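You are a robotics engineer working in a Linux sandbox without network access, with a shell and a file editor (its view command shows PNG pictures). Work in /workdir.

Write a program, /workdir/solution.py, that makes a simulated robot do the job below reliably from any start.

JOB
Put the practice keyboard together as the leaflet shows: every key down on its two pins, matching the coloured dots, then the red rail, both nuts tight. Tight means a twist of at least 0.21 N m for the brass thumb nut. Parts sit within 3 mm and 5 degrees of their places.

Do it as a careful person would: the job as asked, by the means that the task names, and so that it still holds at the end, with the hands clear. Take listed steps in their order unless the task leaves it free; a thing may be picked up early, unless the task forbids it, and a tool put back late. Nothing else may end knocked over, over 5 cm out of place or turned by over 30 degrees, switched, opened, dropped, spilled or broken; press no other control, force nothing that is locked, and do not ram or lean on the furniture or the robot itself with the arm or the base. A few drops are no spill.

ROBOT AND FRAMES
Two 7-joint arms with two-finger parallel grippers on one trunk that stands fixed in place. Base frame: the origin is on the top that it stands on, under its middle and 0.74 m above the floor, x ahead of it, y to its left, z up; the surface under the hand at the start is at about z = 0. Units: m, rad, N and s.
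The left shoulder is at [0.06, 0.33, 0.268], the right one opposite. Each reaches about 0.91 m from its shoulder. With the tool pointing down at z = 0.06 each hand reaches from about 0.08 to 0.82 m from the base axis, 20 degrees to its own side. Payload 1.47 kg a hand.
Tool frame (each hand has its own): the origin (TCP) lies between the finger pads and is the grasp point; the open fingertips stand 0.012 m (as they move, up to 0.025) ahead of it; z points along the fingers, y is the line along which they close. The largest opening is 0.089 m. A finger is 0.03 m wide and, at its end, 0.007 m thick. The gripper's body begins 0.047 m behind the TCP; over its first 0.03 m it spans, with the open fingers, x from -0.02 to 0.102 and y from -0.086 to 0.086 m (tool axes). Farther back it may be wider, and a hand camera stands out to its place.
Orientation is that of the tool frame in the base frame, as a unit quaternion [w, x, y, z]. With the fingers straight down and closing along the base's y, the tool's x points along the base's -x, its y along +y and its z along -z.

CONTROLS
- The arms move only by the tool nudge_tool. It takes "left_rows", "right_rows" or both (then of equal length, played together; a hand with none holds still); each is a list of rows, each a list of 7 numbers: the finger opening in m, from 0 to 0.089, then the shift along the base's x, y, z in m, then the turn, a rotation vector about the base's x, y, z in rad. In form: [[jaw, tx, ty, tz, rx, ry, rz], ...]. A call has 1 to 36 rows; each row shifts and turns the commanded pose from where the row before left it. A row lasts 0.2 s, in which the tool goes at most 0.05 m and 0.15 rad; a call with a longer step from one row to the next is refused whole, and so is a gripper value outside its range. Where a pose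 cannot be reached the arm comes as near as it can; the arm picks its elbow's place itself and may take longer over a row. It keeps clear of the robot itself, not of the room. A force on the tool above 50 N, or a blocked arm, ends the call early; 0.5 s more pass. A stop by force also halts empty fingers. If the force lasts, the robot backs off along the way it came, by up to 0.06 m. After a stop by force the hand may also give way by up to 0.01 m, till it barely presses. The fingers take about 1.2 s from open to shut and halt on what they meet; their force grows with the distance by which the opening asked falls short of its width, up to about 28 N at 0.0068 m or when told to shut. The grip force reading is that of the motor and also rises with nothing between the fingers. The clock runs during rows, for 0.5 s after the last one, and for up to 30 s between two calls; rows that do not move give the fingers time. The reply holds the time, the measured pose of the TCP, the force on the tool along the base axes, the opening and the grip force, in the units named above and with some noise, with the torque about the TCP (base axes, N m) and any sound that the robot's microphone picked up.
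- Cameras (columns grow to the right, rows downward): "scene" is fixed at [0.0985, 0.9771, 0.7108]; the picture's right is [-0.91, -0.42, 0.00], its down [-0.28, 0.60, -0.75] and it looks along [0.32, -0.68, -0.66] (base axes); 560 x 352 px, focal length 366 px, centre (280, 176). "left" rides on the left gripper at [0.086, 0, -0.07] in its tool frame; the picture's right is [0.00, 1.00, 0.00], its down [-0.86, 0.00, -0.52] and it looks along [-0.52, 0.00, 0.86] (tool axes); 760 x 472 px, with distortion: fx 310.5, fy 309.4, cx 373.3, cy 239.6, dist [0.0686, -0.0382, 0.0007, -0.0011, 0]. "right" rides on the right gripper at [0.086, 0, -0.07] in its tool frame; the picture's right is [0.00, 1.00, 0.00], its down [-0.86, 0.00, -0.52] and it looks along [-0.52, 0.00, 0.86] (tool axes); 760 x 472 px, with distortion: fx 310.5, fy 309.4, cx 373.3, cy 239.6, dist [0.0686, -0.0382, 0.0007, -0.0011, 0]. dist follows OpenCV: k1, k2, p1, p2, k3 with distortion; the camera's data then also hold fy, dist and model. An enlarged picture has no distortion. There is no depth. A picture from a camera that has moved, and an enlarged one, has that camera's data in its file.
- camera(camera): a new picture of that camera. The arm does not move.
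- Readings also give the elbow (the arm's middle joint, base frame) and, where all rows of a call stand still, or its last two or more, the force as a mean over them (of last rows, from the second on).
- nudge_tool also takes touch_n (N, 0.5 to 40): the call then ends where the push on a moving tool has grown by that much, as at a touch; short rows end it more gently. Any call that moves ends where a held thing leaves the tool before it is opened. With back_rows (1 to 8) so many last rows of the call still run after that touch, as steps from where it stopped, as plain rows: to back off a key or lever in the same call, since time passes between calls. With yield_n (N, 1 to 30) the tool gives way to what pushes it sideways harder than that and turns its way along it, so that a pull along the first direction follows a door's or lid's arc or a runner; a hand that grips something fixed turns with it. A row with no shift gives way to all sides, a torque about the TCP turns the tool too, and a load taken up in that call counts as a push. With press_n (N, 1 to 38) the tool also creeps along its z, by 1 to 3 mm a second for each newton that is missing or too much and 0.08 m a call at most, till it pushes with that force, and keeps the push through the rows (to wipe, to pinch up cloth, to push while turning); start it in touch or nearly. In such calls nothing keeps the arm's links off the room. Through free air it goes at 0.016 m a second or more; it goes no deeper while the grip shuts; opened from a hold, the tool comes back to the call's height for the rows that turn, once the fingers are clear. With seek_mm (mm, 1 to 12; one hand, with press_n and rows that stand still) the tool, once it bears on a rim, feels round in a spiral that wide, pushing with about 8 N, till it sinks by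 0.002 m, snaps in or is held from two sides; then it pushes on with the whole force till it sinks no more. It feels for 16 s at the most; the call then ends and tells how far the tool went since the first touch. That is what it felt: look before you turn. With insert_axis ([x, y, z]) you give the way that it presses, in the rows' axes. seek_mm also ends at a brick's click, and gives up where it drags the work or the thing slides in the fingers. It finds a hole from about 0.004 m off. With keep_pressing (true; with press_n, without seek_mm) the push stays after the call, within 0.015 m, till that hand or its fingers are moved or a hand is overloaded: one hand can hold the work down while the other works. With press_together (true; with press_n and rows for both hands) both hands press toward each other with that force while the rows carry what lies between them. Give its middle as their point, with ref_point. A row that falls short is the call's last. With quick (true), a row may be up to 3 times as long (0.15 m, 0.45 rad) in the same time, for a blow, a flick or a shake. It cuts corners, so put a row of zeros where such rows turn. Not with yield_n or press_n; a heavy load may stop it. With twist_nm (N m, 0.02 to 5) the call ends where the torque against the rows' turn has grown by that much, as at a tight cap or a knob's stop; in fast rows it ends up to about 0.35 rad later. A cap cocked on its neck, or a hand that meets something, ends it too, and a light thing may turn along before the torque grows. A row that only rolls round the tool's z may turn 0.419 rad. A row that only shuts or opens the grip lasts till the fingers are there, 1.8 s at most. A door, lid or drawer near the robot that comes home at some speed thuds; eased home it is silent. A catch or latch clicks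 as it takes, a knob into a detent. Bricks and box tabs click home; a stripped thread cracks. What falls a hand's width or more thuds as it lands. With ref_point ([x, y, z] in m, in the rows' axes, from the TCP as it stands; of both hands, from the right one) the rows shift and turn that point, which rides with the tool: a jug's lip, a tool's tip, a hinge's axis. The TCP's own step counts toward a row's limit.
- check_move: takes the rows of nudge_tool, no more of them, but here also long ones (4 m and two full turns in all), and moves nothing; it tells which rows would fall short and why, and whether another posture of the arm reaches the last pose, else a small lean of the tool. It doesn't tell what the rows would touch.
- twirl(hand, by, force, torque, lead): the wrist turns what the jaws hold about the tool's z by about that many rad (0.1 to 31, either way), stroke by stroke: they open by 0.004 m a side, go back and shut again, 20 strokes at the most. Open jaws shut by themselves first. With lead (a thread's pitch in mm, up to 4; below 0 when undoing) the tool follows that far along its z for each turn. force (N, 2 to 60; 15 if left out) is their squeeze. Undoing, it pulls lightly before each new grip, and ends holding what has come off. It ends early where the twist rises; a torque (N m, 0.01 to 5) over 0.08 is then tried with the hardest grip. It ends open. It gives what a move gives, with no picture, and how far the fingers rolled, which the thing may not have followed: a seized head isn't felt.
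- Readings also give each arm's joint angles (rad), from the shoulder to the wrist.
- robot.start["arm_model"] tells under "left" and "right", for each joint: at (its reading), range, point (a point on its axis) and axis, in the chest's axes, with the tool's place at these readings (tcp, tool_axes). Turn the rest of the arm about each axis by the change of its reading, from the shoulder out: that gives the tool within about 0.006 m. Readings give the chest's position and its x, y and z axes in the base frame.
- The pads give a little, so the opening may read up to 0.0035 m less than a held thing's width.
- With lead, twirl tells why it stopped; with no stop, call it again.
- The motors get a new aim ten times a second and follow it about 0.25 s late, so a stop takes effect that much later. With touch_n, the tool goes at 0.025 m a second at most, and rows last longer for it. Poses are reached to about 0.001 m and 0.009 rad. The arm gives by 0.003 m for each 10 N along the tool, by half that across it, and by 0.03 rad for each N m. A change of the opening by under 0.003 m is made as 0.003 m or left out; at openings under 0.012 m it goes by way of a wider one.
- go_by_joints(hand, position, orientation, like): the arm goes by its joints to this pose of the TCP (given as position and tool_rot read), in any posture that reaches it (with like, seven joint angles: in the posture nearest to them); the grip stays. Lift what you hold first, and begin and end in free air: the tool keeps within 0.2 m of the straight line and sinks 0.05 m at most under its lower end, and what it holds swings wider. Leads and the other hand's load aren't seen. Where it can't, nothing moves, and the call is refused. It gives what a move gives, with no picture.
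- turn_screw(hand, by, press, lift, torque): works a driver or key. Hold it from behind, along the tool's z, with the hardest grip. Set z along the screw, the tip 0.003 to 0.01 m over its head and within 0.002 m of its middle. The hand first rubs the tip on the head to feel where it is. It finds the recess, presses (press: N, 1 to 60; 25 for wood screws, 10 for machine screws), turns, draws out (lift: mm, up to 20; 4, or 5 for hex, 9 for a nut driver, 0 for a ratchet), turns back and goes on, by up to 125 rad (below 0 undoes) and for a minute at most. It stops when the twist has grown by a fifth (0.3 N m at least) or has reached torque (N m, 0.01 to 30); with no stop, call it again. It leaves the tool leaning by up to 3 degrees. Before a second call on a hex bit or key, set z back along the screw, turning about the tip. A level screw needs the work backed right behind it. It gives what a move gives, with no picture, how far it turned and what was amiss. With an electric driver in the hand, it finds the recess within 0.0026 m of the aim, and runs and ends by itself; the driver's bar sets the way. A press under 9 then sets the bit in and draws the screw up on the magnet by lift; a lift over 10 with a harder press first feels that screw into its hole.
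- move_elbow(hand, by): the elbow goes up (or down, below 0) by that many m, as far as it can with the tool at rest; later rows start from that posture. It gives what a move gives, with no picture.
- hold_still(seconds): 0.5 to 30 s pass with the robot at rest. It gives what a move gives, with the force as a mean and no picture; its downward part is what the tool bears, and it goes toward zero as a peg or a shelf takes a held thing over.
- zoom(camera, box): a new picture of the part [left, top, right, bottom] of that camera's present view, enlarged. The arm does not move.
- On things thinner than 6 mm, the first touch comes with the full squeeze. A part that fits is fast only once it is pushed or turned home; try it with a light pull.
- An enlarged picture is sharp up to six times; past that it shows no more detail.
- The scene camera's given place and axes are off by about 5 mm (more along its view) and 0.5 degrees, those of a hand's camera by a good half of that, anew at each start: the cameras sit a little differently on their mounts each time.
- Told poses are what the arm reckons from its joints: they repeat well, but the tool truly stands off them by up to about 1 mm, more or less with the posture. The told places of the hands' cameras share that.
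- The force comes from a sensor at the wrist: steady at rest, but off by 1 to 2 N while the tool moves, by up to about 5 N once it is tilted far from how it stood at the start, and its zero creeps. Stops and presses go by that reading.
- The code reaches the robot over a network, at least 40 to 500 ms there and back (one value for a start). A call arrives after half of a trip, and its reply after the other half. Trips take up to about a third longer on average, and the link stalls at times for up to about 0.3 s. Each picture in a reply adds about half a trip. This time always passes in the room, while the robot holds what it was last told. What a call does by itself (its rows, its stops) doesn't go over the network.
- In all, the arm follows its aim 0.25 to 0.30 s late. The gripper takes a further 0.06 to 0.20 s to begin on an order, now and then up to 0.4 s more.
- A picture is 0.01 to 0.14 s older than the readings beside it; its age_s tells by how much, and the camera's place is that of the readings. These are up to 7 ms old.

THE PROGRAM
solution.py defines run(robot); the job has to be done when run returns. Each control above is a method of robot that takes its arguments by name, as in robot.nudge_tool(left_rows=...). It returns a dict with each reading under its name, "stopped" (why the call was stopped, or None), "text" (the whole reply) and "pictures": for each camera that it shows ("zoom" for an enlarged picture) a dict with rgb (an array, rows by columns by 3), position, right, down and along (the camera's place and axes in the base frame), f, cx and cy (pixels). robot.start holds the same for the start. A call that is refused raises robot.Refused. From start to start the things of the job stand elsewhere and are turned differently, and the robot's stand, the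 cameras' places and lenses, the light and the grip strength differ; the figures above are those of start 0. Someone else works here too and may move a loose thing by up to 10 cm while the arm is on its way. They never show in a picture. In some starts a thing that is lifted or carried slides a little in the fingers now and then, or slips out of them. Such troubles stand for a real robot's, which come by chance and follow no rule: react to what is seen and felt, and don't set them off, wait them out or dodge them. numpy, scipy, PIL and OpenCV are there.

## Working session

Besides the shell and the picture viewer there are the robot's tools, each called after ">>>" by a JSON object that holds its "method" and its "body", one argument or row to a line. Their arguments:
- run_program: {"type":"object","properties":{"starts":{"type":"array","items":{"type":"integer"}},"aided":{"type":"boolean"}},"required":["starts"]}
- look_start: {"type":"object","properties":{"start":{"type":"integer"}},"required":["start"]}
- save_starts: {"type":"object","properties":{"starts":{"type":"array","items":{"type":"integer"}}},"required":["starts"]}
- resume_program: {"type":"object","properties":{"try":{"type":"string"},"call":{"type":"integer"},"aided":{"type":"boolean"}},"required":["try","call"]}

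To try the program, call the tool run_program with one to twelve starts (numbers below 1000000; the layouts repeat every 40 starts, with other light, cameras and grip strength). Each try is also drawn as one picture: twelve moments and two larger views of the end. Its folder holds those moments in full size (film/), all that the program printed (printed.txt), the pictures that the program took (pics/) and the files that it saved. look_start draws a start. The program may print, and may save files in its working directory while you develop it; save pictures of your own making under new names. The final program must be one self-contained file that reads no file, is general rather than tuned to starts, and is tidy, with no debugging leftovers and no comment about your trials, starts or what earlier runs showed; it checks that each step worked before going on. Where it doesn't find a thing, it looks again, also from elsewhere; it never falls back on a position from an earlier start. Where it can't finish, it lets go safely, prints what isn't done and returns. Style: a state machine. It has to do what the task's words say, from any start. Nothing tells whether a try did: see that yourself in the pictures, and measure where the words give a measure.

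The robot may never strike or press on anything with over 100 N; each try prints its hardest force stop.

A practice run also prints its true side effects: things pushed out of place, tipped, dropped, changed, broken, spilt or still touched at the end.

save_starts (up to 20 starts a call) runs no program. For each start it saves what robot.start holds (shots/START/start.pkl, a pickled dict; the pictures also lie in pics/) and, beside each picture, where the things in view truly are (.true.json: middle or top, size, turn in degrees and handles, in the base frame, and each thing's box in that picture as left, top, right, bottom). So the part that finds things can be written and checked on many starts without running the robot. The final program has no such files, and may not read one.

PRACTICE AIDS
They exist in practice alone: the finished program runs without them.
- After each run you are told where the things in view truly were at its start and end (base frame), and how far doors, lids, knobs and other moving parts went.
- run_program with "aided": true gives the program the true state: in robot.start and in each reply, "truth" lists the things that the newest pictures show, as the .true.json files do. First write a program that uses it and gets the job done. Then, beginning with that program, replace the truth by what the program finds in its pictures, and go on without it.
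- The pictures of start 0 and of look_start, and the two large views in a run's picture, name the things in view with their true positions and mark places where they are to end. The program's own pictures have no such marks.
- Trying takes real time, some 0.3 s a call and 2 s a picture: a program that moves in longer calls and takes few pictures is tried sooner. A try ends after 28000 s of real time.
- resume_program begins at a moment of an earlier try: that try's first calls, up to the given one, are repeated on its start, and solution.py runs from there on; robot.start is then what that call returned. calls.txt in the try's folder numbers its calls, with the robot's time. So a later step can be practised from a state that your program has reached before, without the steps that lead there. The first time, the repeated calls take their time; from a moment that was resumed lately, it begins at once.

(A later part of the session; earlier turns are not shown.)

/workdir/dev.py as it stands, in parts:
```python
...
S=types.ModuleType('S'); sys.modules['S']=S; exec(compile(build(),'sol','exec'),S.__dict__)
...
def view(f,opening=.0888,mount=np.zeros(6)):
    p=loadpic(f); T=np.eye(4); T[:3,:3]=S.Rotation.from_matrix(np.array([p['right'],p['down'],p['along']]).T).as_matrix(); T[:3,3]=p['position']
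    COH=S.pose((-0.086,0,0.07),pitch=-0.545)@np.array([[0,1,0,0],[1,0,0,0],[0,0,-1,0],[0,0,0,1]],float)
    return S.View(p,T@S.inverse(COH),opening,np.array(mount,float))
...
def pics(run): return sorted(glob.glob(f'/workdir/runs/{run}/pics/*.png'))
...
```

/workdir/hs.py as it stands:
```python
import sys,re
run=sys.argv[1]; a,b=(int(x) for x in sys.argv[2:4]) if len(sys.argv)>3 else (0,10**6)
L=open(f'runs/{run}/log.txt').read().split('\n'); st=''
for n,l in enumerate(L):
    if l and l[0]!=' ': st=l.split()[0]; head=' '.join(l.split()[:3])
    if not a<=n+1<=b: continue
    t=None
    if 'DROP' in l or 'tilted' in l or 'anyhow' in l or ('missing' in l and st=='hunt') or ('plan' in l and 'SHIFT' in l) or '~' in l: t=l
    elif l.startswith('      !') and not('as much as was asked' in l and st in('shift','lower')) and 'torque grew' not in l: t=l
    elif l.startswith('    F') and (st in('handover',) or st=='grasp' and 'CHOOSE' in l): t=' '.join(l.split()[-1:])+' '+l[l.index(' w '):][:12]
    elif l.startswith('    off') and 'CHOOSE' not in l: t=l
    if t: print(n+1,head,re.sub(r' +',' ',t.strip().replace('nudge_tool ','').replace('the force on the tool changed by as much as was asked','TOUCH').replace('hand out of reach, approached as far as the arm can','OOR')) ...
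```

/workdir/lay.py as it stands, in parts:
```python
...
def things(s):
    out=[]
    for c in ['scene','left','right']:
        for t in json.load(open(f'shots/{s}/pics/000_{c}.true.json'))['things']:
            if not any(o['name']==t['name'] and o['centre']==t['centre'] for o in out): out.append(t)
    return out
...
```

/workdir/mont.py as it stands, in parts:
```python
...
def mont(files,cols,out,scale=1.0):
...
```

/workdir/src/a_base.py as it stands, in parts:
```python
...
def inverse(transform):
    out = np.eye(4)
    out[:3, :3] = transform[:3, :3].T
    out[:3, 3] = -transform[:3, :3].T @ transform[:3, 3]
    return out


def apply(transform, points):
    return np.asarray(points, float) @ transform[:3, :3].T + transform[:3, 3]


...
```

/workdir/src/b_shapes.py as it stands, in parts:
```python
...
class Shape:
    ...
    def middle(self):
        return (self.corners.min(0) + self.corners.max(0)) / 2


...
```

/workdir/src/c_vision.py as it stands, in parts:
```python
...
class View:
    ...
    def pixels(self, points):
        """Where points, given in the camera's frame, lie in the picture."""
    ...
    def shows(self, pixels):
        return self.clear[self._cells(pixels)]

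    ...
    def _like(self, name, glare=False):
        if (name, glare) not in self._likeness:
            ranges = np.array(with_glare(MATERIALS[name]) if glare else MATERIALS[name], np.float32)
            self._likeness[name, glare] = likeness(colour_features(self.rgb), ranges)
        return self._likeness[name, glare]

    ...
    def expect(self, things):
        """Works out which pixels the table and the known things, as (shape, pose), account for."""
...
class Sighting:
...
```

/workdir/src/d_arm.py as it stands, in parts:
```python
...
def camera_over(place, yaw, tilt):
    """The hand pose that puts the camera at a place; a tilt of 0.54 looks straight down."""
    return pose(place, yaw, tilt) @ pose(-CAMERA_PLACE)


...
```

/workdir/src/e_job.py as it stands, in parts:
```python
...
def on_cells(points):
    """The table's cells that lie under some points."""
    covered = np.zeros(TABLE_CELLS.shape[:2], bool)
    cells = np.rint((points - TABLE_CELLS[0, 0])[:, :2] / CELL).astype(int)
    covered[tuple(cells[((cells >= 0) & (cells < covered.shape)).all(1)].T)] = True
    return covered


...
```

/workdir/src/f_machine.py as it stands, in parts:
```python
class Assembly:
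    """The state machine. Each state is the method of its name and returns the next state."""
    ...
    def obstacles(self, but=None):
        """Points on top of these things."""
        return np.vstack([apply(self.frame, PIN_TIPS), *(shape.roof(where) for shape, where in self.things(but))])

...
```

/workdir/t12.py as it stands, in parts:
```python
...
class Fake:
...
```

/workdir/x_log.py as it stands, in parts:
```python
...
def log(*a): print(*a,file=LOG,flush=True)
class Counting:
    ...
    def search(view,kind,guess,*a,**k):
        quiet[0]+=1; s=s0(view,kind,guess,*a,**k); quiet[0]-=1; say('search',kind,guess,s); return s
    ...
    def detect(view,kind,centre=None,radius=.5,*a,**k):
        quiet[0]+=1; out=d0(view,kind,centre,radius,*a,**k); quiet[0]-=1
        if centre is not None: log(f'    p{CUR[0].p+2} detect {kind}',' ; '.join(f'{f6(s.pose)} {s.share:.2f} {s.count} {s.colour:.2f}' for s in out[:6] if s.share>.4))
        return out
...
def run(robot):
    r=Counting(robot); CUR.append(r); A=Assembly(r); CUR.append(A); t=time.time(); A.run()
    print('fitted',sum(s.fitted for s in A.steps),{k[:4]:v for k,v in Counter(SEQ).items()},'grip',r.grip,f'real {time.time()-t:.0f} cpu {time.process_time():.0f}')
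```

```bash
cd /workdir; grep -n "move_elbow" *.py src_025/*.py | head
```

```text
summ.py:6:        if l.startswith('      !') and 'move_elbow' in l: continue
x_post.py:11:        arm.reply=robot.move_elbow(hand='left',by=by); show(f'elbow {by}')
src_025/d_arm.py:105:        self.reply = self.robot.move_elbow(hand=self.name, by=0.3)
```

```bash
cd /workdir && python3 hs.py 028_start8 | grep -v '~ joints' | cut -c1-190 | head -70
```

```text
84 choose call 98 plan E right cost 1.59 open 0.0293 w 0.0223 along -0.092 q 0 pitch 0 [ 328. -259. 37.] [-1. -0. 0.] SHIFT
87 locate call 101 plan E right cost 1.60 open 0.0293 w 0.0223 along -0.092 q 0 pitch 0 [ 328. -259. 37.] [179. 0. 0.] SHIFT
102 grasp call 118 ! DROP 125 white key E [304. 6. 171.]
106 hunt call 129 ? tilted 41 white e key [0.287, 0.061, 0.043] 88.0 97
107 hunt call 129 p44 anyhow E [289. 60. 43.] [ -63. -13. -100.] 0.77 1680
108 hunt call 129 missing {} astray ['E']
110 choose call 137 plan E left cost 1.96 open 0.0400 w 0.0220 along -0.003 q 1 pitch 0 [293. 62. 72.] [-63. -13. -10.] SHIFT
114 handover call 145 SHIFT w 0.0129 he
151 grasp call 187 ! DROP 193 white key F [ 423. -570. 119.]
155 hunt call 197 p57 anyhow F [ 478. -576. 13.] [168. -1. -1.] 0.29 784
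156 hunt call 197 missing {} astray []
235 grasp call 270 ! DROP 277 white key B [476. 195. 171.]
236 grasp call 270 ! 278 ['heard: thud'] [0.48 0.2 0.17]
241 hunt call 283 p81 anyhow B [467. 201. 30.] [ 0. -7. 107.] 0.33 677
242 hunt call 283 p81 anyhow top C [388. 198. 13.] [ 9. -1. -3.] 0.37 1270
243 hunt call 283 p81 anyhow B [576. 295. 50.] [ 92. -1. -122.] 0.11 216
244 hunt call 283 missing {'B': 1} astray ['top C']
253 choose call 312 plan B left cost 1.66 open 0.0293 w 0.0223 along -0.122 q 0 pitch 0 [285. 230. 37.] [-3. 0. 0.] SHIFT
257 locate call 316 plan B left cost 4.97 open 0.0263 w 0.0223 along -0.122 q 0 pitch 0 [289. 216. 37.] [-2. 0. 0.] SHIFT
259 grasp call 321 ! 324 stopped in row 6 (left hand): TOUCH [] [0.29 0.22 0.07]
260 grasp call 321 CHOOSE w 0.0264 he
262 choose call 326 plan B left cost 4.97 open 0.0263 w 0.0223 along -0.122 q 0 pitch 0 [289. 216. 37.] [178. -0. -0.] SHIFT
264 locate call 328 ? tilted 92 white b key [0.405, 0.236, 0.007] 3.0 90
269 hunt call 332 p97 anyhow B [403. 236. 9.] [ 4. 1. -91.] 0.69 1500
270 hunt call 332 missing {} astray ['B']
272 choose call 340 plan B left cost 2.55 open 0.0340 w 0.0220 along -0.137 q 1 pitch 0 [277. 228. 38.] [ 4. 1. -1.] SHIFT
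276 handover call 345 SHIFT w 0.012 hel
416 grasp call 477 ! DROP 484 black key 4 [444. -47. 172.]
420 hunt call 488 ? tilted 134 black key [0.392, -0.068, 0.067] -2.0 91
421 hunt call 488 ? tilted 134 black key [0.449, -0.068, 0.048] -91.0 5
422 hunt call 488 p137 anyhow black [395. -58. 56.] [ -12. -9. -145.] 0.49 682
423 hunt call 488 missing {} astray ['black']
425 choose call 496 plan black right cost 3.01 open 0.0298 w 0.0118 along 0.064 q 2 pitch 0 [449. -90. 94.] [-12. -9. 35.] SHIFT
427 grasp call 497 CHOOSE w 0.03 held
430 hunt call 505 p141 anyhow black [404. -72. 67.] [ 5. -4. 99.] 0.52 1058
431 hunt call 505 missing {} astray ['black']
433 choose call 513 plan black right cost 1.99 open 0.0380 w 0.0200 along 0.004 q -1 pitch 0 [408. -68. 91.] [ 5. -4. 9.] SHIFT
438 handover call 518 SHIFT w 0.012 hel
497 grasp call 580 ! DROP 587 red rail [294. -95. 171.]
501 hunt call 591 ? tilted 157 white f key [0.423, -0.101, 0.042] -92.0 4
502 hunt call 591 ? tilted 157 white g key [0.421, -0.124, 0.042] -92.0 3
503 hunt call 591 ? tilted 157 key stop rail [0.242, -0.088, 0.038] 164.0 16
504 hunt call 591 p160 anyhow rail [245. -86. 39.] [-16. -15. -81.] 0.43 601
505 hunt call 591 missing {} astray ['rail']
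507 choose call 602 plan rail right cost 1.88 open 0.0320 w 0.0140 along -0.006 q 1 pitch 0 [231. -86. 62.] [-16. -15. 9.] SHIFT
509 grasp call 606 CHOOSE w 0.0321 he
512 hunt call 613 ? tilted 161 black key [0.447, -0.11, 0.048] -92.0 3
513 hunt call 613 ? tilted 161 key stop rail [0.242, -0.085, 0.038] 164.0 16
514 hunt call 613 p164 anyhow rail [245. -83. 39.] [-16. -13. 64.] 0.36 631
515 hunt call 613 missing {} astray ['rail']
517 choose call 624 plan rail left cost 2.13 open 0.0320 w 0.0140 along -0.006 q -1 pitch 0 [237. -70. 60.] [-16. -13. -26.] SHIFT
522 choose call 636 plan rail left cost 2.13 open 0.0320 w 0.0140 along -0.006 q -1 pitch 0 [237. -70. 60.] [164. 13. 26.] SHIFT
524 grasp call 637 ! 641 stopped in row 2 (left hand): the held thing left the tool [] [ 0.24 -0.07 0.07]
525 grasp call 637 CHOOSE w 0.0321 he
528 hunt call 644 p168 anyhow rail [237. -89. 39.] [ -9. -15. -83.] 0.27 386
529 hunt call 644 missing {} astray ['rail']
531 choose call 652 plan rail right cost 1.86 open 0.0320 w 0.0140 along -0.006 q 1 pitch 0 [224. -90. 63.] [171. 15. -7.] SHIFT
533 grasp call 656 CHOOSE w 0.0321 he
536 hunt call 663 p172 anyhow rail [237. -87. 39.] [ -9. -15. -83.] 0.39 537
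537 hunt call 663 missing {} astray ['rail']
539 choose call 674 plan rail right cost 1.86 open 0.0320 w 0.0140 along 0.006 q 1 pitch 0 [236. -90. 66.] [171. 15. -7.] SHIFT
541 grasp call 678 CHOOSE w 0.0324 he
544 hunt call 685 p176 anyhow rail [244. -87. 39.] [ -8. -15. -86.] 0.33 488
545 hunt call 685 missing {} astray ['rail']
548 choose call 696 plan rail right cost 1.86 open 0.0320 w 0.0140 along 0.006 q 1 pitch 0 [243. -88. 65.] [ -8. -15. 4.] SHIFT
550 grasp call 701 CHOOSE w 0.0321 he
554 hunt call 708 p180 anyhow rail [239. -84. 40.] [-10. -15. -82.] 0.28 405
555 hunt call 708 missing {} astray ['rail']
557 choose call 720 plan rail right cost 1.91 open 0.0320 w 0.0140 along -0.019 q 1 pitch 0 [214. -83. 60.] [-10. -15. 8.] SHIFT
559 grasp call 724 CHOOSE w 0.0324 he
```

```bash
cd /workdir && python3 hs.py 028_start2 | grep -v '~ joints' | cut -c1-170 | head -64; python3 hs.py 028_start0 600 700 | grep -v '~ joints' | cut -c1-170| head -20
```

```text
3 survey call 0 p10 anyhow B [194. 444. 14.] [-5. 1. 8.] 0.54 883
39 hunt call 53 p28 anyhow B [332. 418. 11.] [174. 0. 0.] 0.02 41
40 hunt call 53 missing {'B': 1} astray []
49 grasp call 65 ! DROP 71 white key C [ 394. -301. 94.]
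53 hunt call 75 p34 anyhow C [ 347. -297. 11.] [ 1. -0. -1.] 0.34 969
54 hunt call 75 p34 anyhow B [ 478. -295. 28.] [-178. 8. 3.] -0.12 -290
55 hunt call 75 p34 anyhow B [ 523. -213. 17.] [179. 3. -5.] -0.33 -511
56 hunt call 75 missing {'B': 1} astray []
159 grasp call 173 ! DROP 179 white key G [465. 143. 82.]
163 hunt call 183 p64 anyhow G [521. 151. 26.] [ 6. -6. -175.] -0.20 -287
164 hunt call 183 p64 anyhow B [500. 160. 38.] [-169. 12. -180.] -0.17 -239
165 hunt call 183 missing {'G': 1, 'B': 1} astray []
169 survey call 191 p72 anyhow B [193. 443. 13.] [-5. 0. 6.] 0.54 883
176 hunt call 211 p76 anyhow B [188. 652. 11.] [ -19. 3. -116.] 0.51 1014
177 hunt call 211 missing {} astray ['B']
180 choose call 222 plan B left cost 5.18 open 0.0380 w 0.0200 along 0.012 q 1 pitch 0 [214. 655. 36.] [-19. 3. -26.] SHIFT
182 grasp call 225 CHOOSE w 0.038 hel
186 hunt call 233 p80 anyhow B [197. 444. 12.] [-6. 0. -2.] 0.30 673
187 hunt call 233 missing {} astray []
220 grasp call 271 ! DROP 278 white key A [ 464. -148. 172.]
221 grasp call 271 ! 279 ['heard: thud'] [ 0.46 -0.15 0.17]
225 hunt call 282 ? tilted 89 white a key [0.451, -0.162, 0.055] -166.0 20
226 hunt call 282 p92 anyhow A [ 511. -333. 24.] [115. -2. 25.] -0.14 -156
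227 hunt call 282 missing {'A': 1} astray []
231 survey call 290 p100 anyhow A [196. 435. 18.] [-4. 3. 7.] 0.48 776
232 survey call 290 p100 anyhow B [195. 442. 14.] [-5. 1. 6.] 0.53 873
239 hunt call 311 p104 anyhow A [188. 632. 12.] [ -4. 2. -113.] 0.43 1136
240 hunt call 311 p104 anyhow B [178. 634. 11.] [ -5. 3. -113.] 0.45 1154
241 hunt call 311 p104 anyhow A [139. 611. 10.] [175. 1. 94.] 0.28 548
242 hunt call 311 missing {} astray ['B', 'A']
245 choose call 322 plan B left cost 5.11 open 0.0400 w 0.0220 along -0.003 q 1 pitch 0 [187. 644. 37.] [ -5. 3. -23.] SHIFT
247 grasp call 325 CHOOSE w 0.0399 he
251 hunt call 333 p108 anyhow A [199. 441. 14.] [-6. 1. -4.] 0.22 496
252 hunt call 333 p108 anyhow B [197. 444. 13.] [-6. 1. -6.] 0.28 627
253 hunt call 333 p108 anyhow A [331. 422. 17.] [173. 2. 33.] -0.15 -132
254 hunt call 333 missing {'A': 1} astray []
259 survey call 344 p116 anyhow A [196. 416. 36.] [ 5. 10. 22.] 0.34 363
260 survey call 344 p116 anyhow B [195. 442. 14.] [-6. -1. 6.] 0.65 809
267 hunt call 367 p120 anyhow A [330. 424. 12.] [174. 0. 4.] 0.05 100
268 hunt call 367 p120 anyhow B [197. 444. 11.] [-6. 0. -1.] 0.21 532
269 hunt call 367 p120 anyhow A [553. 331. 37.] [167. -2. 34.] -0.22 -70
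270 hunt call 367 missing {'A': 1} astray []
274 hunt call 378 p124 anyhow A [230. 618. 13.] [174. 1. 110.] 0.47 1344
275 hunt call 378 missing {} astray ['A']
278 choose call 388 plan A left cost 5.05 open 0.0400 w 0.0220 along -0.003 q -1 pitch 0 [223. 626. 33.] [174. 1. 20.] SHIFT
280 grasp call 391 CHOOSE w 0.0399 he
283 hunt call 398 p128 anyhow A [-10. 2. 11.] [0. 0. 0.] 0.00 0
284 hunt call 398 missing {'A': 1} astray []
289 survey call 406 p136 anyhow A [256. 271. 15.] [179. 2. 68.] 0.24 363
290 survey call 406 p136 anyhow B [197. 435. 21.] [-2. 5. 5.] 0.47 708
291 survey call 406 p136 anyhow black [288. 267. 25.] [-177. -3. -6.] 0.66 1090
297 hunt call 429 p140 anyhow A [198. 439. 12.] [-6. 0. 4.] 0.26 531
298 hunt call 429 p140 anyhow B [198. 443. 12.] [-6. 0. 4.] 0.31 670
299 hunt call 429 p140 anyhow black [285. 272. 18.] [180. -0. 6.] 0.27 540
300 hunt call 429 p140 anyhow A [221. 270. 15.] [2. 1. 6.] -0.07 -167
301 hunt call 429 p140 anyhow black [286. 272. 17.] [-180. -0. 4.] 0.28 555
302 hunt call 429 p140 anyhow A [367. 41. 196.] [ -95. 70. -178.] -0.17 -29
303 hunt call 429 missing {'A': 1} astray []
307 hunt call 438 p144 anyhow A [178. 629. 21.] [175. -3. 109.] 0.47 1141
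308 hunt call 438 missing {} astray ['A']
311 choose call 448 plan A left cost 5.00 open 0.0400 w 0.0220 along -0.003 q -1 pitch 0 [172. 637. 41.] [175. -3. 19.] SHIFT
313 grasp call 451 CHOOSE w 0.0399 he
316 hunt call 458 p148 anyhow A [ 91. 663. 20.] [173. -1. 106.] 0.25 808
317 hunt call 458 missing {} astray ['A']
620 hunt call 777 p209 anyhow nut [500. 217. 10.] [161. 0. 9.] 0.12 32
621 hunt call 777 missing {'nut': 1} astray []
625 survey call 785 p217 anyhow nut [503. 215. 11.] [-119. 0. 11.] 0.38 85
632 hunt call 805 p221 anyhow nut [501. 217. 13.] [155. 0. 26.] 0.14 57
633 hunt call 805 missing {'nut': 1} astray []
662 inspect call 924 off [2.07 0.49 3.72] INSPECT
667 inspect call 926 off [1.24 0.36 3.24] INSPECT
675 survey call 930 p238 anyhow nut [501. 217. 16.] [176. 0. 58.] 0.15 30
682 hunt call 948 p242 anyhow nut [503. 215. 12.] [162. 0. 19.] 0.16 61
683 hunt call 948 missing {'nut': 1} astray []
686 survey call 959 p250 anyhow nut [ 270. -429. 41.] [-150. 0. 40.] 0.47 151
693 hunt call 978 p254 anyhow nut [0. 0. 8.] [0. 0. 0.] 0.00 0
694 hunt call 978 missing {'nut': 1} astray []
698 survey call 988 p262 anyhow nut [500. 216. 17.] [-176. 0. 42.] 0.10 20
```

```bash
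cd /workdir && ls runs/028_start2 | head -40 | tr '\n' ' '; ls runs/028_start2/pics | head -8; cat mont.py; python3 -c "
from dev import *
from mont import mont
P=pics('028_start2')
mont([cv2.imread(P[i]) for i in (89,90,91,92)],2,'v/a.png')
"
```

```text
calls.txt film film.png hunt183.pkl hunt211.pkl hunt233.pkl hunt282.pkl hunt311.pkl hunt333.pkl hunt367.pkl hunt378.pkl hunt398.pkl hunt429.pkl hunt438.pkl hunt458.pkl hunt478.pkl hunt509.pkl hunt53.pkl hunt543.pkl hunt554.pkl hunt586.pkl hunt75.pkl log.txt pics printed.txt solution.py 000_left.json
000_left.png
000_right.json
000_right.png
000_scene.json
000_scene.png
006_left.json
006_left.png
import sys,cv2,numpy as np
def mont(files,cols,out,scale=1.0):
    ims=[cv2.imread(f) if isinstance(f,str) else f for f in files]
    h=max(i.shape[0] for i in ims); w=max(i.shape[1] for i in ims)
    rows=(len(ims)+cols-1)//cols
    M=np.zeros((rows*h,cols*w,3),np.uint8)
    for k,i in enumerate(ims):
        M[k//cols*h:k//cols*h+i.shape[0],k%cols*w:k%cols*w+i.shape[1]]=i
    if scale!=1: M=cv2.resize(M,None,fx=scale,fy=scale,interpolation=cv2.INTER_CUBIC if scale>1 else cv2.INTER_AREA)
    cv2.imwrite(out,M)
if __name__=='__main__':
    mont(sys.argv[4:],int(sys.argv[2]),sys.argv[1],float(sys.argv[3]))
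```

View /workdir/v/a.png

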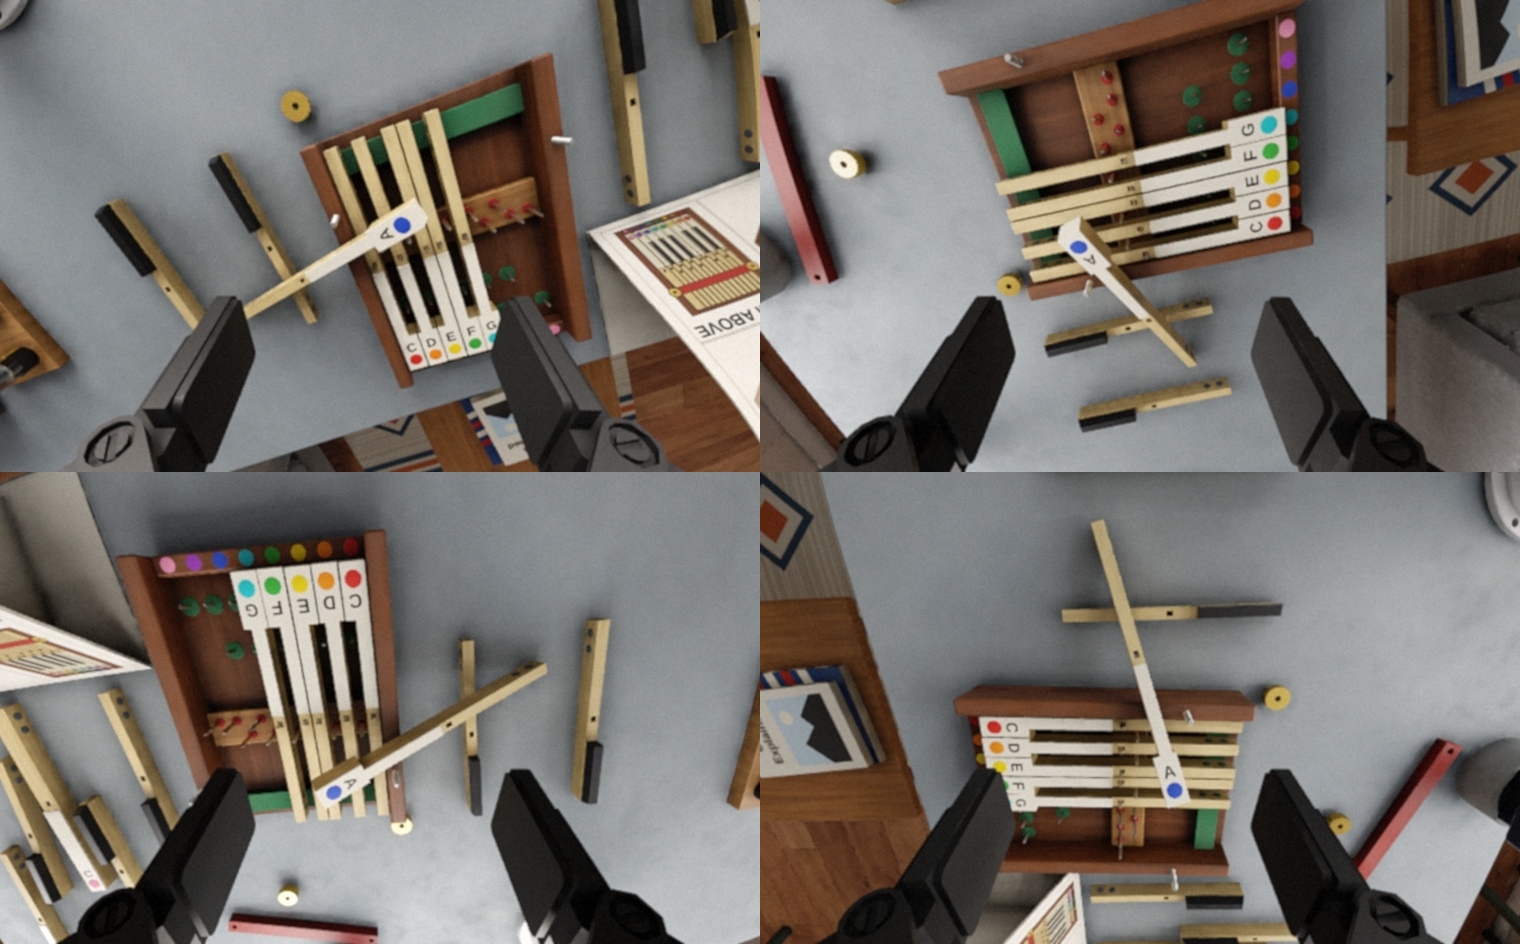

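```bash
cd /workdir && cat > t14.py <<'EOF'
from t12 import *
import os
def mounts(run):
    L=open(f'runs/{run}/log.txt').read().split('\n')
    m=[np.array(re.search(r'\[(.*?)\]',l).group(1).split(),float)*1e-3 for l in L if 'mount' in l]; return {'right':m[0],'left':m[1]}
def V(f,mount): return view(f,mount=mount[f.split('_')[-1][:-4]])
def load(run,call):
    st=int(run.split('start')[1])%40; H=pickle.load(open(f'runs/{run}/hunt{call}.pkl','rb')); P=pics(run)
    A=S.Assembly(Fake(pickle.load(open(f'shots/{st}/start.pkl','rb'))))
    A.frame=H['frame']; A.foreign=H['foreign']; A.loose=[S.Sighting(k,p,astray=a) for k,p,a in H['loose']]
    for s,f in zip(A.steps,H['fit']): s.fitted=f
    return A,[V(f,H['mount']) for f in P[H['p']:H['p']+4]],H
if __name__=='__main__':
    A,views,H=load('028_start2',282)
    print(H['lead'],[(s.kind,s.middle.round(3)) for s in A.loose])
    im=(A.foreign*120).astype(np.uint8); im[S.on_cells(A.obstacles())]=255
    ims=[]
    for v in views:
        v.expect(A.things()); g=v._like('wood')-v._expected; w=v._like('white')-v._expected
        ims.append((np.clip(np.stack([w,g,-g*0.3],-1),0,1)*255).astype(np.uint8))
    mont(ims+[cv2.resize(np.dstack([im]*3),None,fx=2,fy=2)],3,'v/a.png',.7)
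EOF
python3 t14.py; python3 -c "
from lay import things
for t in things(2): print(t['name'],t['centre'],t['yaw'])
"
```

```text
[ 0.45621638 -0.09723657  0.1543746 ] [('black', array([0.416, 0.185, 0.017])), ('black', array([ 0.415, -0.341,  0.017])), ('top C', array([0.391, 0.314, 0.011])), ('nut', array([ 0.295, -0.112,  0.008])), ('rail', array([0.116, 0.058, 0.007])), ('nut', array([0.193, 0.065, 0.008])), ('black', array([ 0.415, -0.207,  0.017])), ('black', array([0.356, 0.365, 0.017])), ('black', array([0.284, 0.271, 0.017])), ('B', array([0.198, 0.444, 0.011]))]
key frame [0.488, -0.014, 0.042] 87.0
white c key [0.346, -0.305, 0.011] -90.0
white d key [0.366, 0.228, 0.011] -88.0
white e key [0.37, -0.171, 0.011] -89.0
white f key [0.55, -0.397, 0.011] 84.0
white g key [0.386, 0.14, 0.011] -87.0
white a key [0.372, -0.245, 0.011] -90.0
white b key [0.197, 0.443, 0.011] -96.0
white top c key [0.39, 0.315, 0.011] -90.0
black key [0.416, 0.187, 0.017] -90.0
black key [0.283, 0.272, 0.017] 91.0
black key [0.355, 0.366, 0.017] -99.0
black key [0.415, -0.207, 0.017] -90.0
black key [0.415, -0.341, 0.017] -90.0
key stop rail [0.116, 0.059, 0.007] 73.0
brass thumb nut [0.295, -0.112, 0.008] -121.0
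```

View /workdir/v/a.png

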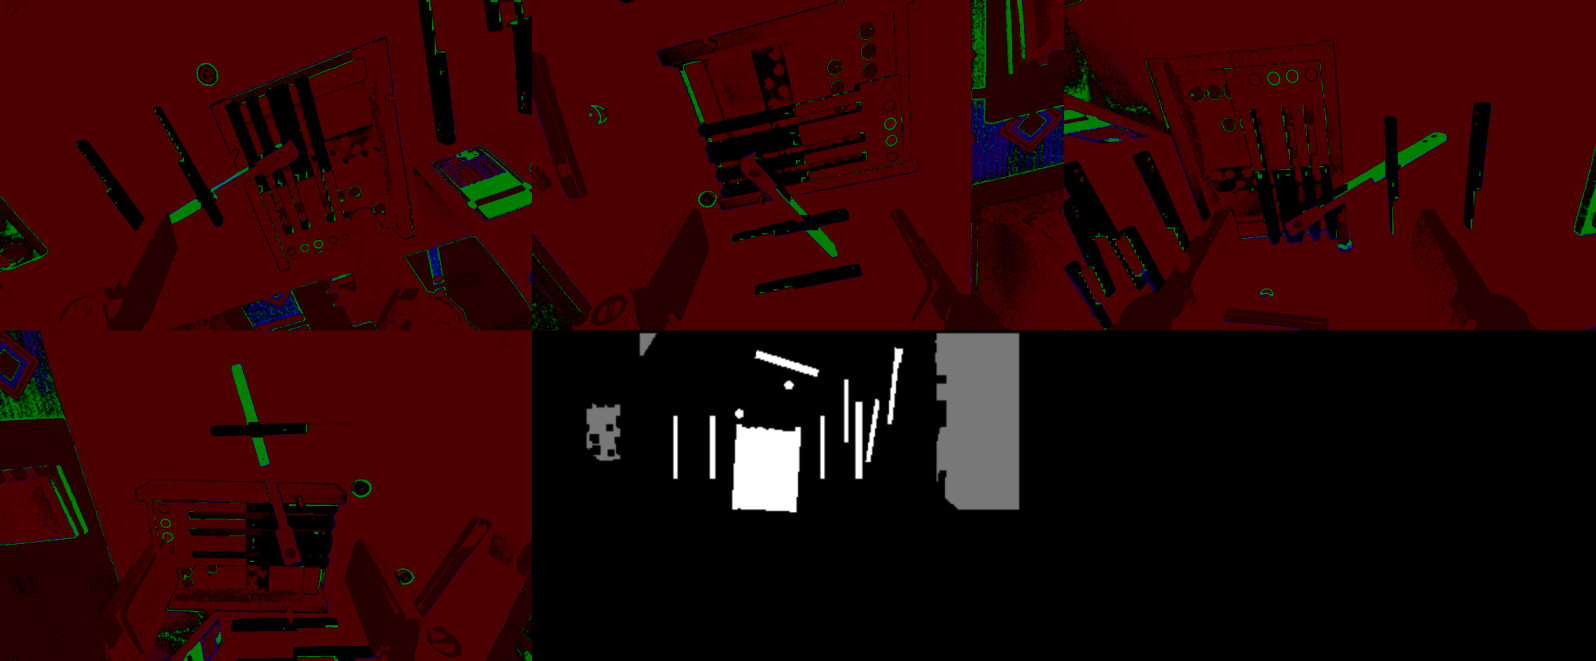

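```bash
cd /workdir && cat > t15.py <<'EOF'
from t14 import *
ims=[]
for run,first,kind,at,cal in (('028_start2',3,'B',(.2,.443,.011),0),('028_start3',43,'black',(.31,-.39,.017),1),('028_start0',210,'nut',(.501,.217,.008),1)):
    P=pics(run); m=mounts(run) if cal else {'left':np.zeros(6),'right':np.zeros(6)}
    for k,f in enumerate(P[first:first+8]):
        v=V(f,m); px=v.pixels(S.apply(S.inverse(v.camera),at))
        if not (0<px[0]<760 and 0<px[1]<472): continue
        d=[s for s in S.detect(v,kind) if np.linalg.norm(s.middle[:2]-at[:2])<.05]
        print(run,k,px.round(),[(s.middle.round(3),round(s.share,2),s.count,round(s.colour,2)) for s in d])
        u=np.clip(px,120,(640,352)).astype(int); ims.append(cv2.resize(cv2.imread(f)[u[1]-120:u[1]+120,u[0]-120:u[0]+120],None,fx=1.3,fy=1.3))
mont(ims,5,'v/a.png')
EOF
python3 t15.py
```

```text
028_start2 0 [645.  99.] []
028_start2 4 [699. 287.] []
028_start3 0 [108. 343.] []
028_start3 4 [119. 194.] [(array([ 0.308, -0.384,  0.017]), np.float64(0.28), 102, np.float64(0.85)), (array([ 0.314, -0.371,  0.017]), np.float64(0.2), 102, np.float64(0.57)), (array([ 0.287, -0.366,  0.017]), np.float64(0.16), 102, np.float64(0.43))]
028_start3 5 [160.  73.] [(array([ 0.31 , -0.385,  0.017]), np.float64(0.36), 88, np.float64(0.96)), (array([ 0.313, -0.372,  0.017]), np.float64(0.29), 90, np.float64(0.59))]
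028_start3 6 [404.  31.] []
028_start0 0 [412. 192.] [(array([0.497, 0.208, 0.008]), np.float64(0.27), 44, np.float64(0.98))]
028_start0 1 [311. 237.] [(array([0.501, 0.22 , 0.008]), np.float64(0.5), 44, np.float64(0.28))]
028_start0 2 [312. 244.] [(array([0.501, 0.221, 0.008]), np.float64(0.61), 44, np.float64(0.4))]
028_start0 3 [613. 338.] []
028_start0 6 [508. 333.] []
028_start0 7 [546. 251.] []
```

View /workdir/v/a.png

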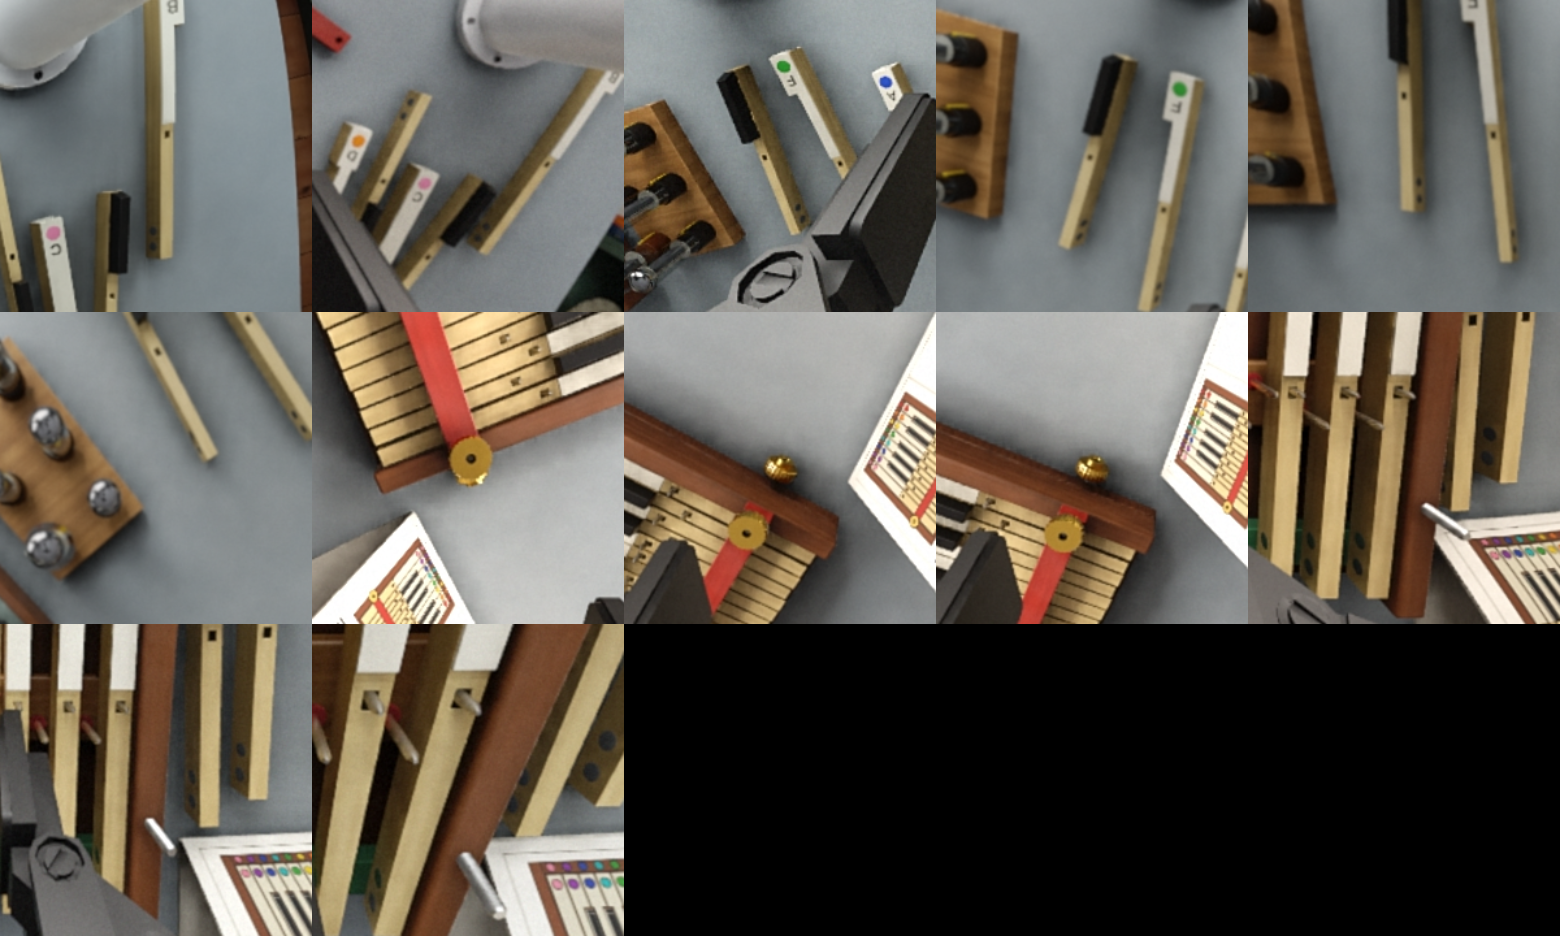

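```bash
cd /workdir && sed -i "s|^def pics(run): .*|def pics(run): return sorted(glob.glob(f'/workdir/runs/{run}/pics/*.png'),key=lambda f:(int(f.split('/')[-1].split('_')[0]),f))|" dev.py && cat lay.py && cat > t16.py <<'EOF'
from t14 import *
from lay import things
import itertools
P=pics('028_start2'); v0=view(P[3]); COH=S.inverse(v0.hand)@v0.camera
def parts(st):
    out=[]
    for t in things(st):
        n=t['name']
        if 'key' in n and 'frame' not in n or 'nut' in n:
            L=max(t['size'][:2]); a=np.radians(t['yaw']+(90 if t['size'][1]>t['size'][0] else 0)); d=np.array([np.cos(a),np.sin(a),0])
            out.append((st,n,np.array(t['centre'])+np.linspace(-.5,.5,7)[:,None]*L*d+(0,0,.01)))
    return out
ALL=[p for st in range(40) for p in parts(st)]; X=np.array([p[2] for p in ALL])
def seen(x,y,yaw,tilt,side,h=.46):
    hand=S.camera_over((x,y*side,h),yaw*side,tilt); cam=hand@COH; pts=X.reshape(-1,3)
    c=S.apply(S.inverse(cam),pts); ok=v0.shows(v0.pixels(c))&(c[:,2]>.1)&(np.linalg.norm(c,axis=1)<.72)
    for k in np.linspace(.02,.9,30):
        q=pts+k*(cam[:3,3]-pts)
        for px,py,r,hh in((.06,.33,.07,.36),(.06,-.33,.07,.36),(0,0,.06,.5)): ok&=~((np.hypot(q[:,0]-px,q[:,1]-py)<r)&(q[:,2]<hh))
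    return ok.reshape(X.shape[:2]).all(1)
def cover(L): return sum(seen(*l,side).astype(int) for l in L for side in(1,-1))
if __name__=='__main__':
    print(X.reshape(-1,3).min(0),X.reshape(-1,3).max(0))
    c=cover([(*l,.3) for l in S.LOOKOUTS]); print(np.bincount(c))
    for (st,n,p),k in zip(ALL,c):
        if k<1: print(st,n,p[3].round(2),p[0].round(2),p[-1].round(2))
EOF
python3 t16.py
```

```text
import json,pickle,numpy as np,cv2
from mont import mont
def things(s):
    out=[]
    for c in ['scene','left','right']:
        for t in json.load(open(f'shots/{s}/pics/000_{c}.true.json'))['things']:
            if not any(o['name']==t['name'] and o['centre']==t['centre'] for o in out): out.append(t)
    return out
if __name__=='__main__':
  ims=[]
  keys=set()
  for s in range(40):
    T=things(s)
    st=pickle.load(open(f'shots/{s}/start.pkl','rb'))
    im=np.full((330,560,3),255,np.uint8)
    P=lambda x,y:(int(280-y*400),int(300-x*400))
    for t in T:
        keys|=set(t.keys())
        a=np.radians(t['yaw']);R=np.array([[np.cos(a),-np.sin(a)],[np.sin(a),np.cos(a)]])
        sx,sy=t['size'][:2]
        pts=np.array([P(*(np.array(t['centre'][:2])+R@np.array([i*sx/2,j*sy/2]))) for i,j in [(-1,-1),(1,-1),(1,1),(-1,1)]])
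        col=(0,0,0) if 'black' in t['name'] else (0,0,255) if 'rail' in t['name'] else (0,160,200) if 'nut' in t['name'] else (200,100,0)
        cv2.polylines(im,[pts],True,col,1)
        if 'key' in t['name'] and 'rail' not in t['name']:
            p=P(*(np.array(t['centre'][:2])+R@np.array([0,-sy/2])))
            cv2.circle(im,p,3,col,-1)
            if 'white' in t['name']: cv2.putText(im,t['name'][6:-4].replace('top c','C2'),(p[0]-4,p[1]+12),0,0.4,(0,0,0))
    for y in(.33,-.33): cv2.circle(im,P(.06,y),25,(128,128,128),1)
    cv2.putText(im,f'{s} n={len(T)}',(5,20),0,0.7,(0,0,0))
    ims.append(im)
    fr=[t for t in T if t['name']=='key frame']
    print(s,len(T),fr[0]['centre'],fr[0]['yaw'],fr[0]['size'],st['pictures']['scene']['position'],st['left_position'],st['right_position'],[t['name'] for t in T if not any(w in t['name'] for w in['key','nut'])], set(t['tilt'] for t in T), st['chest position'])
  print(keys)
  mont(ims[:12],3,'v/a.png');mont(ims[12:24],3,'v/b.png');mont(ims[24:],4,'v/c.png')
[-0.04911087 -0.70091104  0.017     ] [0.68991776 0.87911865 0.027     ]
[ 35  78 312  84  89]
1 white g key [0.3  0.24 0.02] [0.17 0.25 0.02] [0.44 0.23 0.02]
2 white d key [0.37 0.23 0.02] [0.23 0.22 0.02] [0.5  0.23 0.02]
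2 white e key [ 0.37 -0.17  0.02] [ 0.24 -0.17  0.02] [ 0.5  -0.17  0.02]
2 white b key [0.2  0.44 0.02] [0.06 0.46 0.02] [0.33 0.43 0.02]
3 white d key [0.32 0.28 0.02] [0.18 0.29 0.02] [0.45 0.27 0.02]
3 white g key [0.31 0.2  0.02] [0.18 0.2  0.02] [0.45 0.2  0.02]
4 white c key [ 0.31 -0.22  0.02] [ 0.17 -0.21  0.02] [ 0.44 -0.23  0.02]
5 white e key [ 0.35 -0.25  0.02] [ 0.22 -0.25  0.02] [ 0.48 -0.26  0.02]
9 white g key [0.36 0.23 0.02] [0.23 0.23 0.02] [0.5  0.24 0.02]
10 white d key [0.36 0.18 0.02] [0.22 0.19 0.02] [0.49 0.18 0.02]
11 white c key [ 0.34 -0.25  0.02] [ 0.2  -0.25  0.02] [ 0.48 -0.25  0.02]
11 white g key [0.34 0.19 0.02] [0.2  0.19 0.02] [0.48 0.19 0.02]
11 white a key [ 0.35 -0.2   0.02] [ 0.22 -0.19  0.02] [ 0.49 -0.2   0.02]
11 white b key [0.2  0.43 0.02] [0.06 0.44 0.02] [0.33 0.42 0.02]
13 white c key [ 0.34 -0.3   0.02] [ 0.21 -0.3   0.02] [ 0.48 -0.29  0.02]
13 white d key [0.32 0.23 0.02] [0.19 0.23 0.02] [0.46 0.24 0.02]
14 white d key [0.33 0.23 0.02] [0.19 0.22 0.02] [0.46 0.24 0.02]
14 white a key [ 0.34 -0.25  0.02] [ 0.2  -0.25  0.02] [ 0.47 -0.25  0.02]
14 white b key [0.24 0.42 0.02] [0.1  0.42 0.02] [0.37 0.43 0.02]
16 white g key [0.21 0.43 0.02] [0.07 0.44 0.02] [0.34 0.41 0.02]
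17 black key [ 0.21 -0.53  0.03] [ 0.2  -0.42  0.03] [ 0.22 -0.64  0.03]
22 black key [0.22 0.4  0.03] [0.11 0.41 0.03] [0.33 0.4  0.03]
26 white d key [0.34 0.28 0.02] [0.2  0.28 0.02] [0.48 0.28 0.02]
26 white g key [0.34 0.19 0.02] [0.2  0.19 0.02] [0.48 0.19 0.02]
26 white a key [ 0.35 -0.2   0.02] [ 0.22 -0.2   0.02] [ 0.49 -0.19  0.02]
28 white d key [0.36 0.21 0.02] [0.22 0.21 0.02] [0.5  0.21 0.02]
29 white g key [0.05 0.52 0.02] [-0.05  0.61  0.02] [0.15 0.42 0.02]
30 white d key [0.36 0.21 0.02] [0.23 0.19 0.02] [0.49 0.22 0.02]
31 white a key [ 0.37 -0.24  0.02] [ 0.23 -0.24  0.02] [ 0.5  -0.24  0.02]
35 white d key [0.22 0.43 0.02] [0.08 0.43 0.02] [0.35 0.43 0.02]
36 white b key [0.32 0.86 0.02] [0.19 0.84 0.02] [0.46 0.88 0.02]
36 key stop rail [0.09 0.51 0.02] [0.05 0.61 0.02] [0.13 0.4  0.02]
37 white e key [ 0.36 -0.2   0.02] [ 0.23 -0.2   0.02] [ 0.49 -0.21  0.02]
38 black key [0.12 0.51 0.03] [0.14 0.62 0.03] [0.09 0.4  0.03]
39 white f key [ 0.32 -0.27  0.02] [ 0.19 -0.26  0.02] [ 0.46 -0.28  0.02]
```

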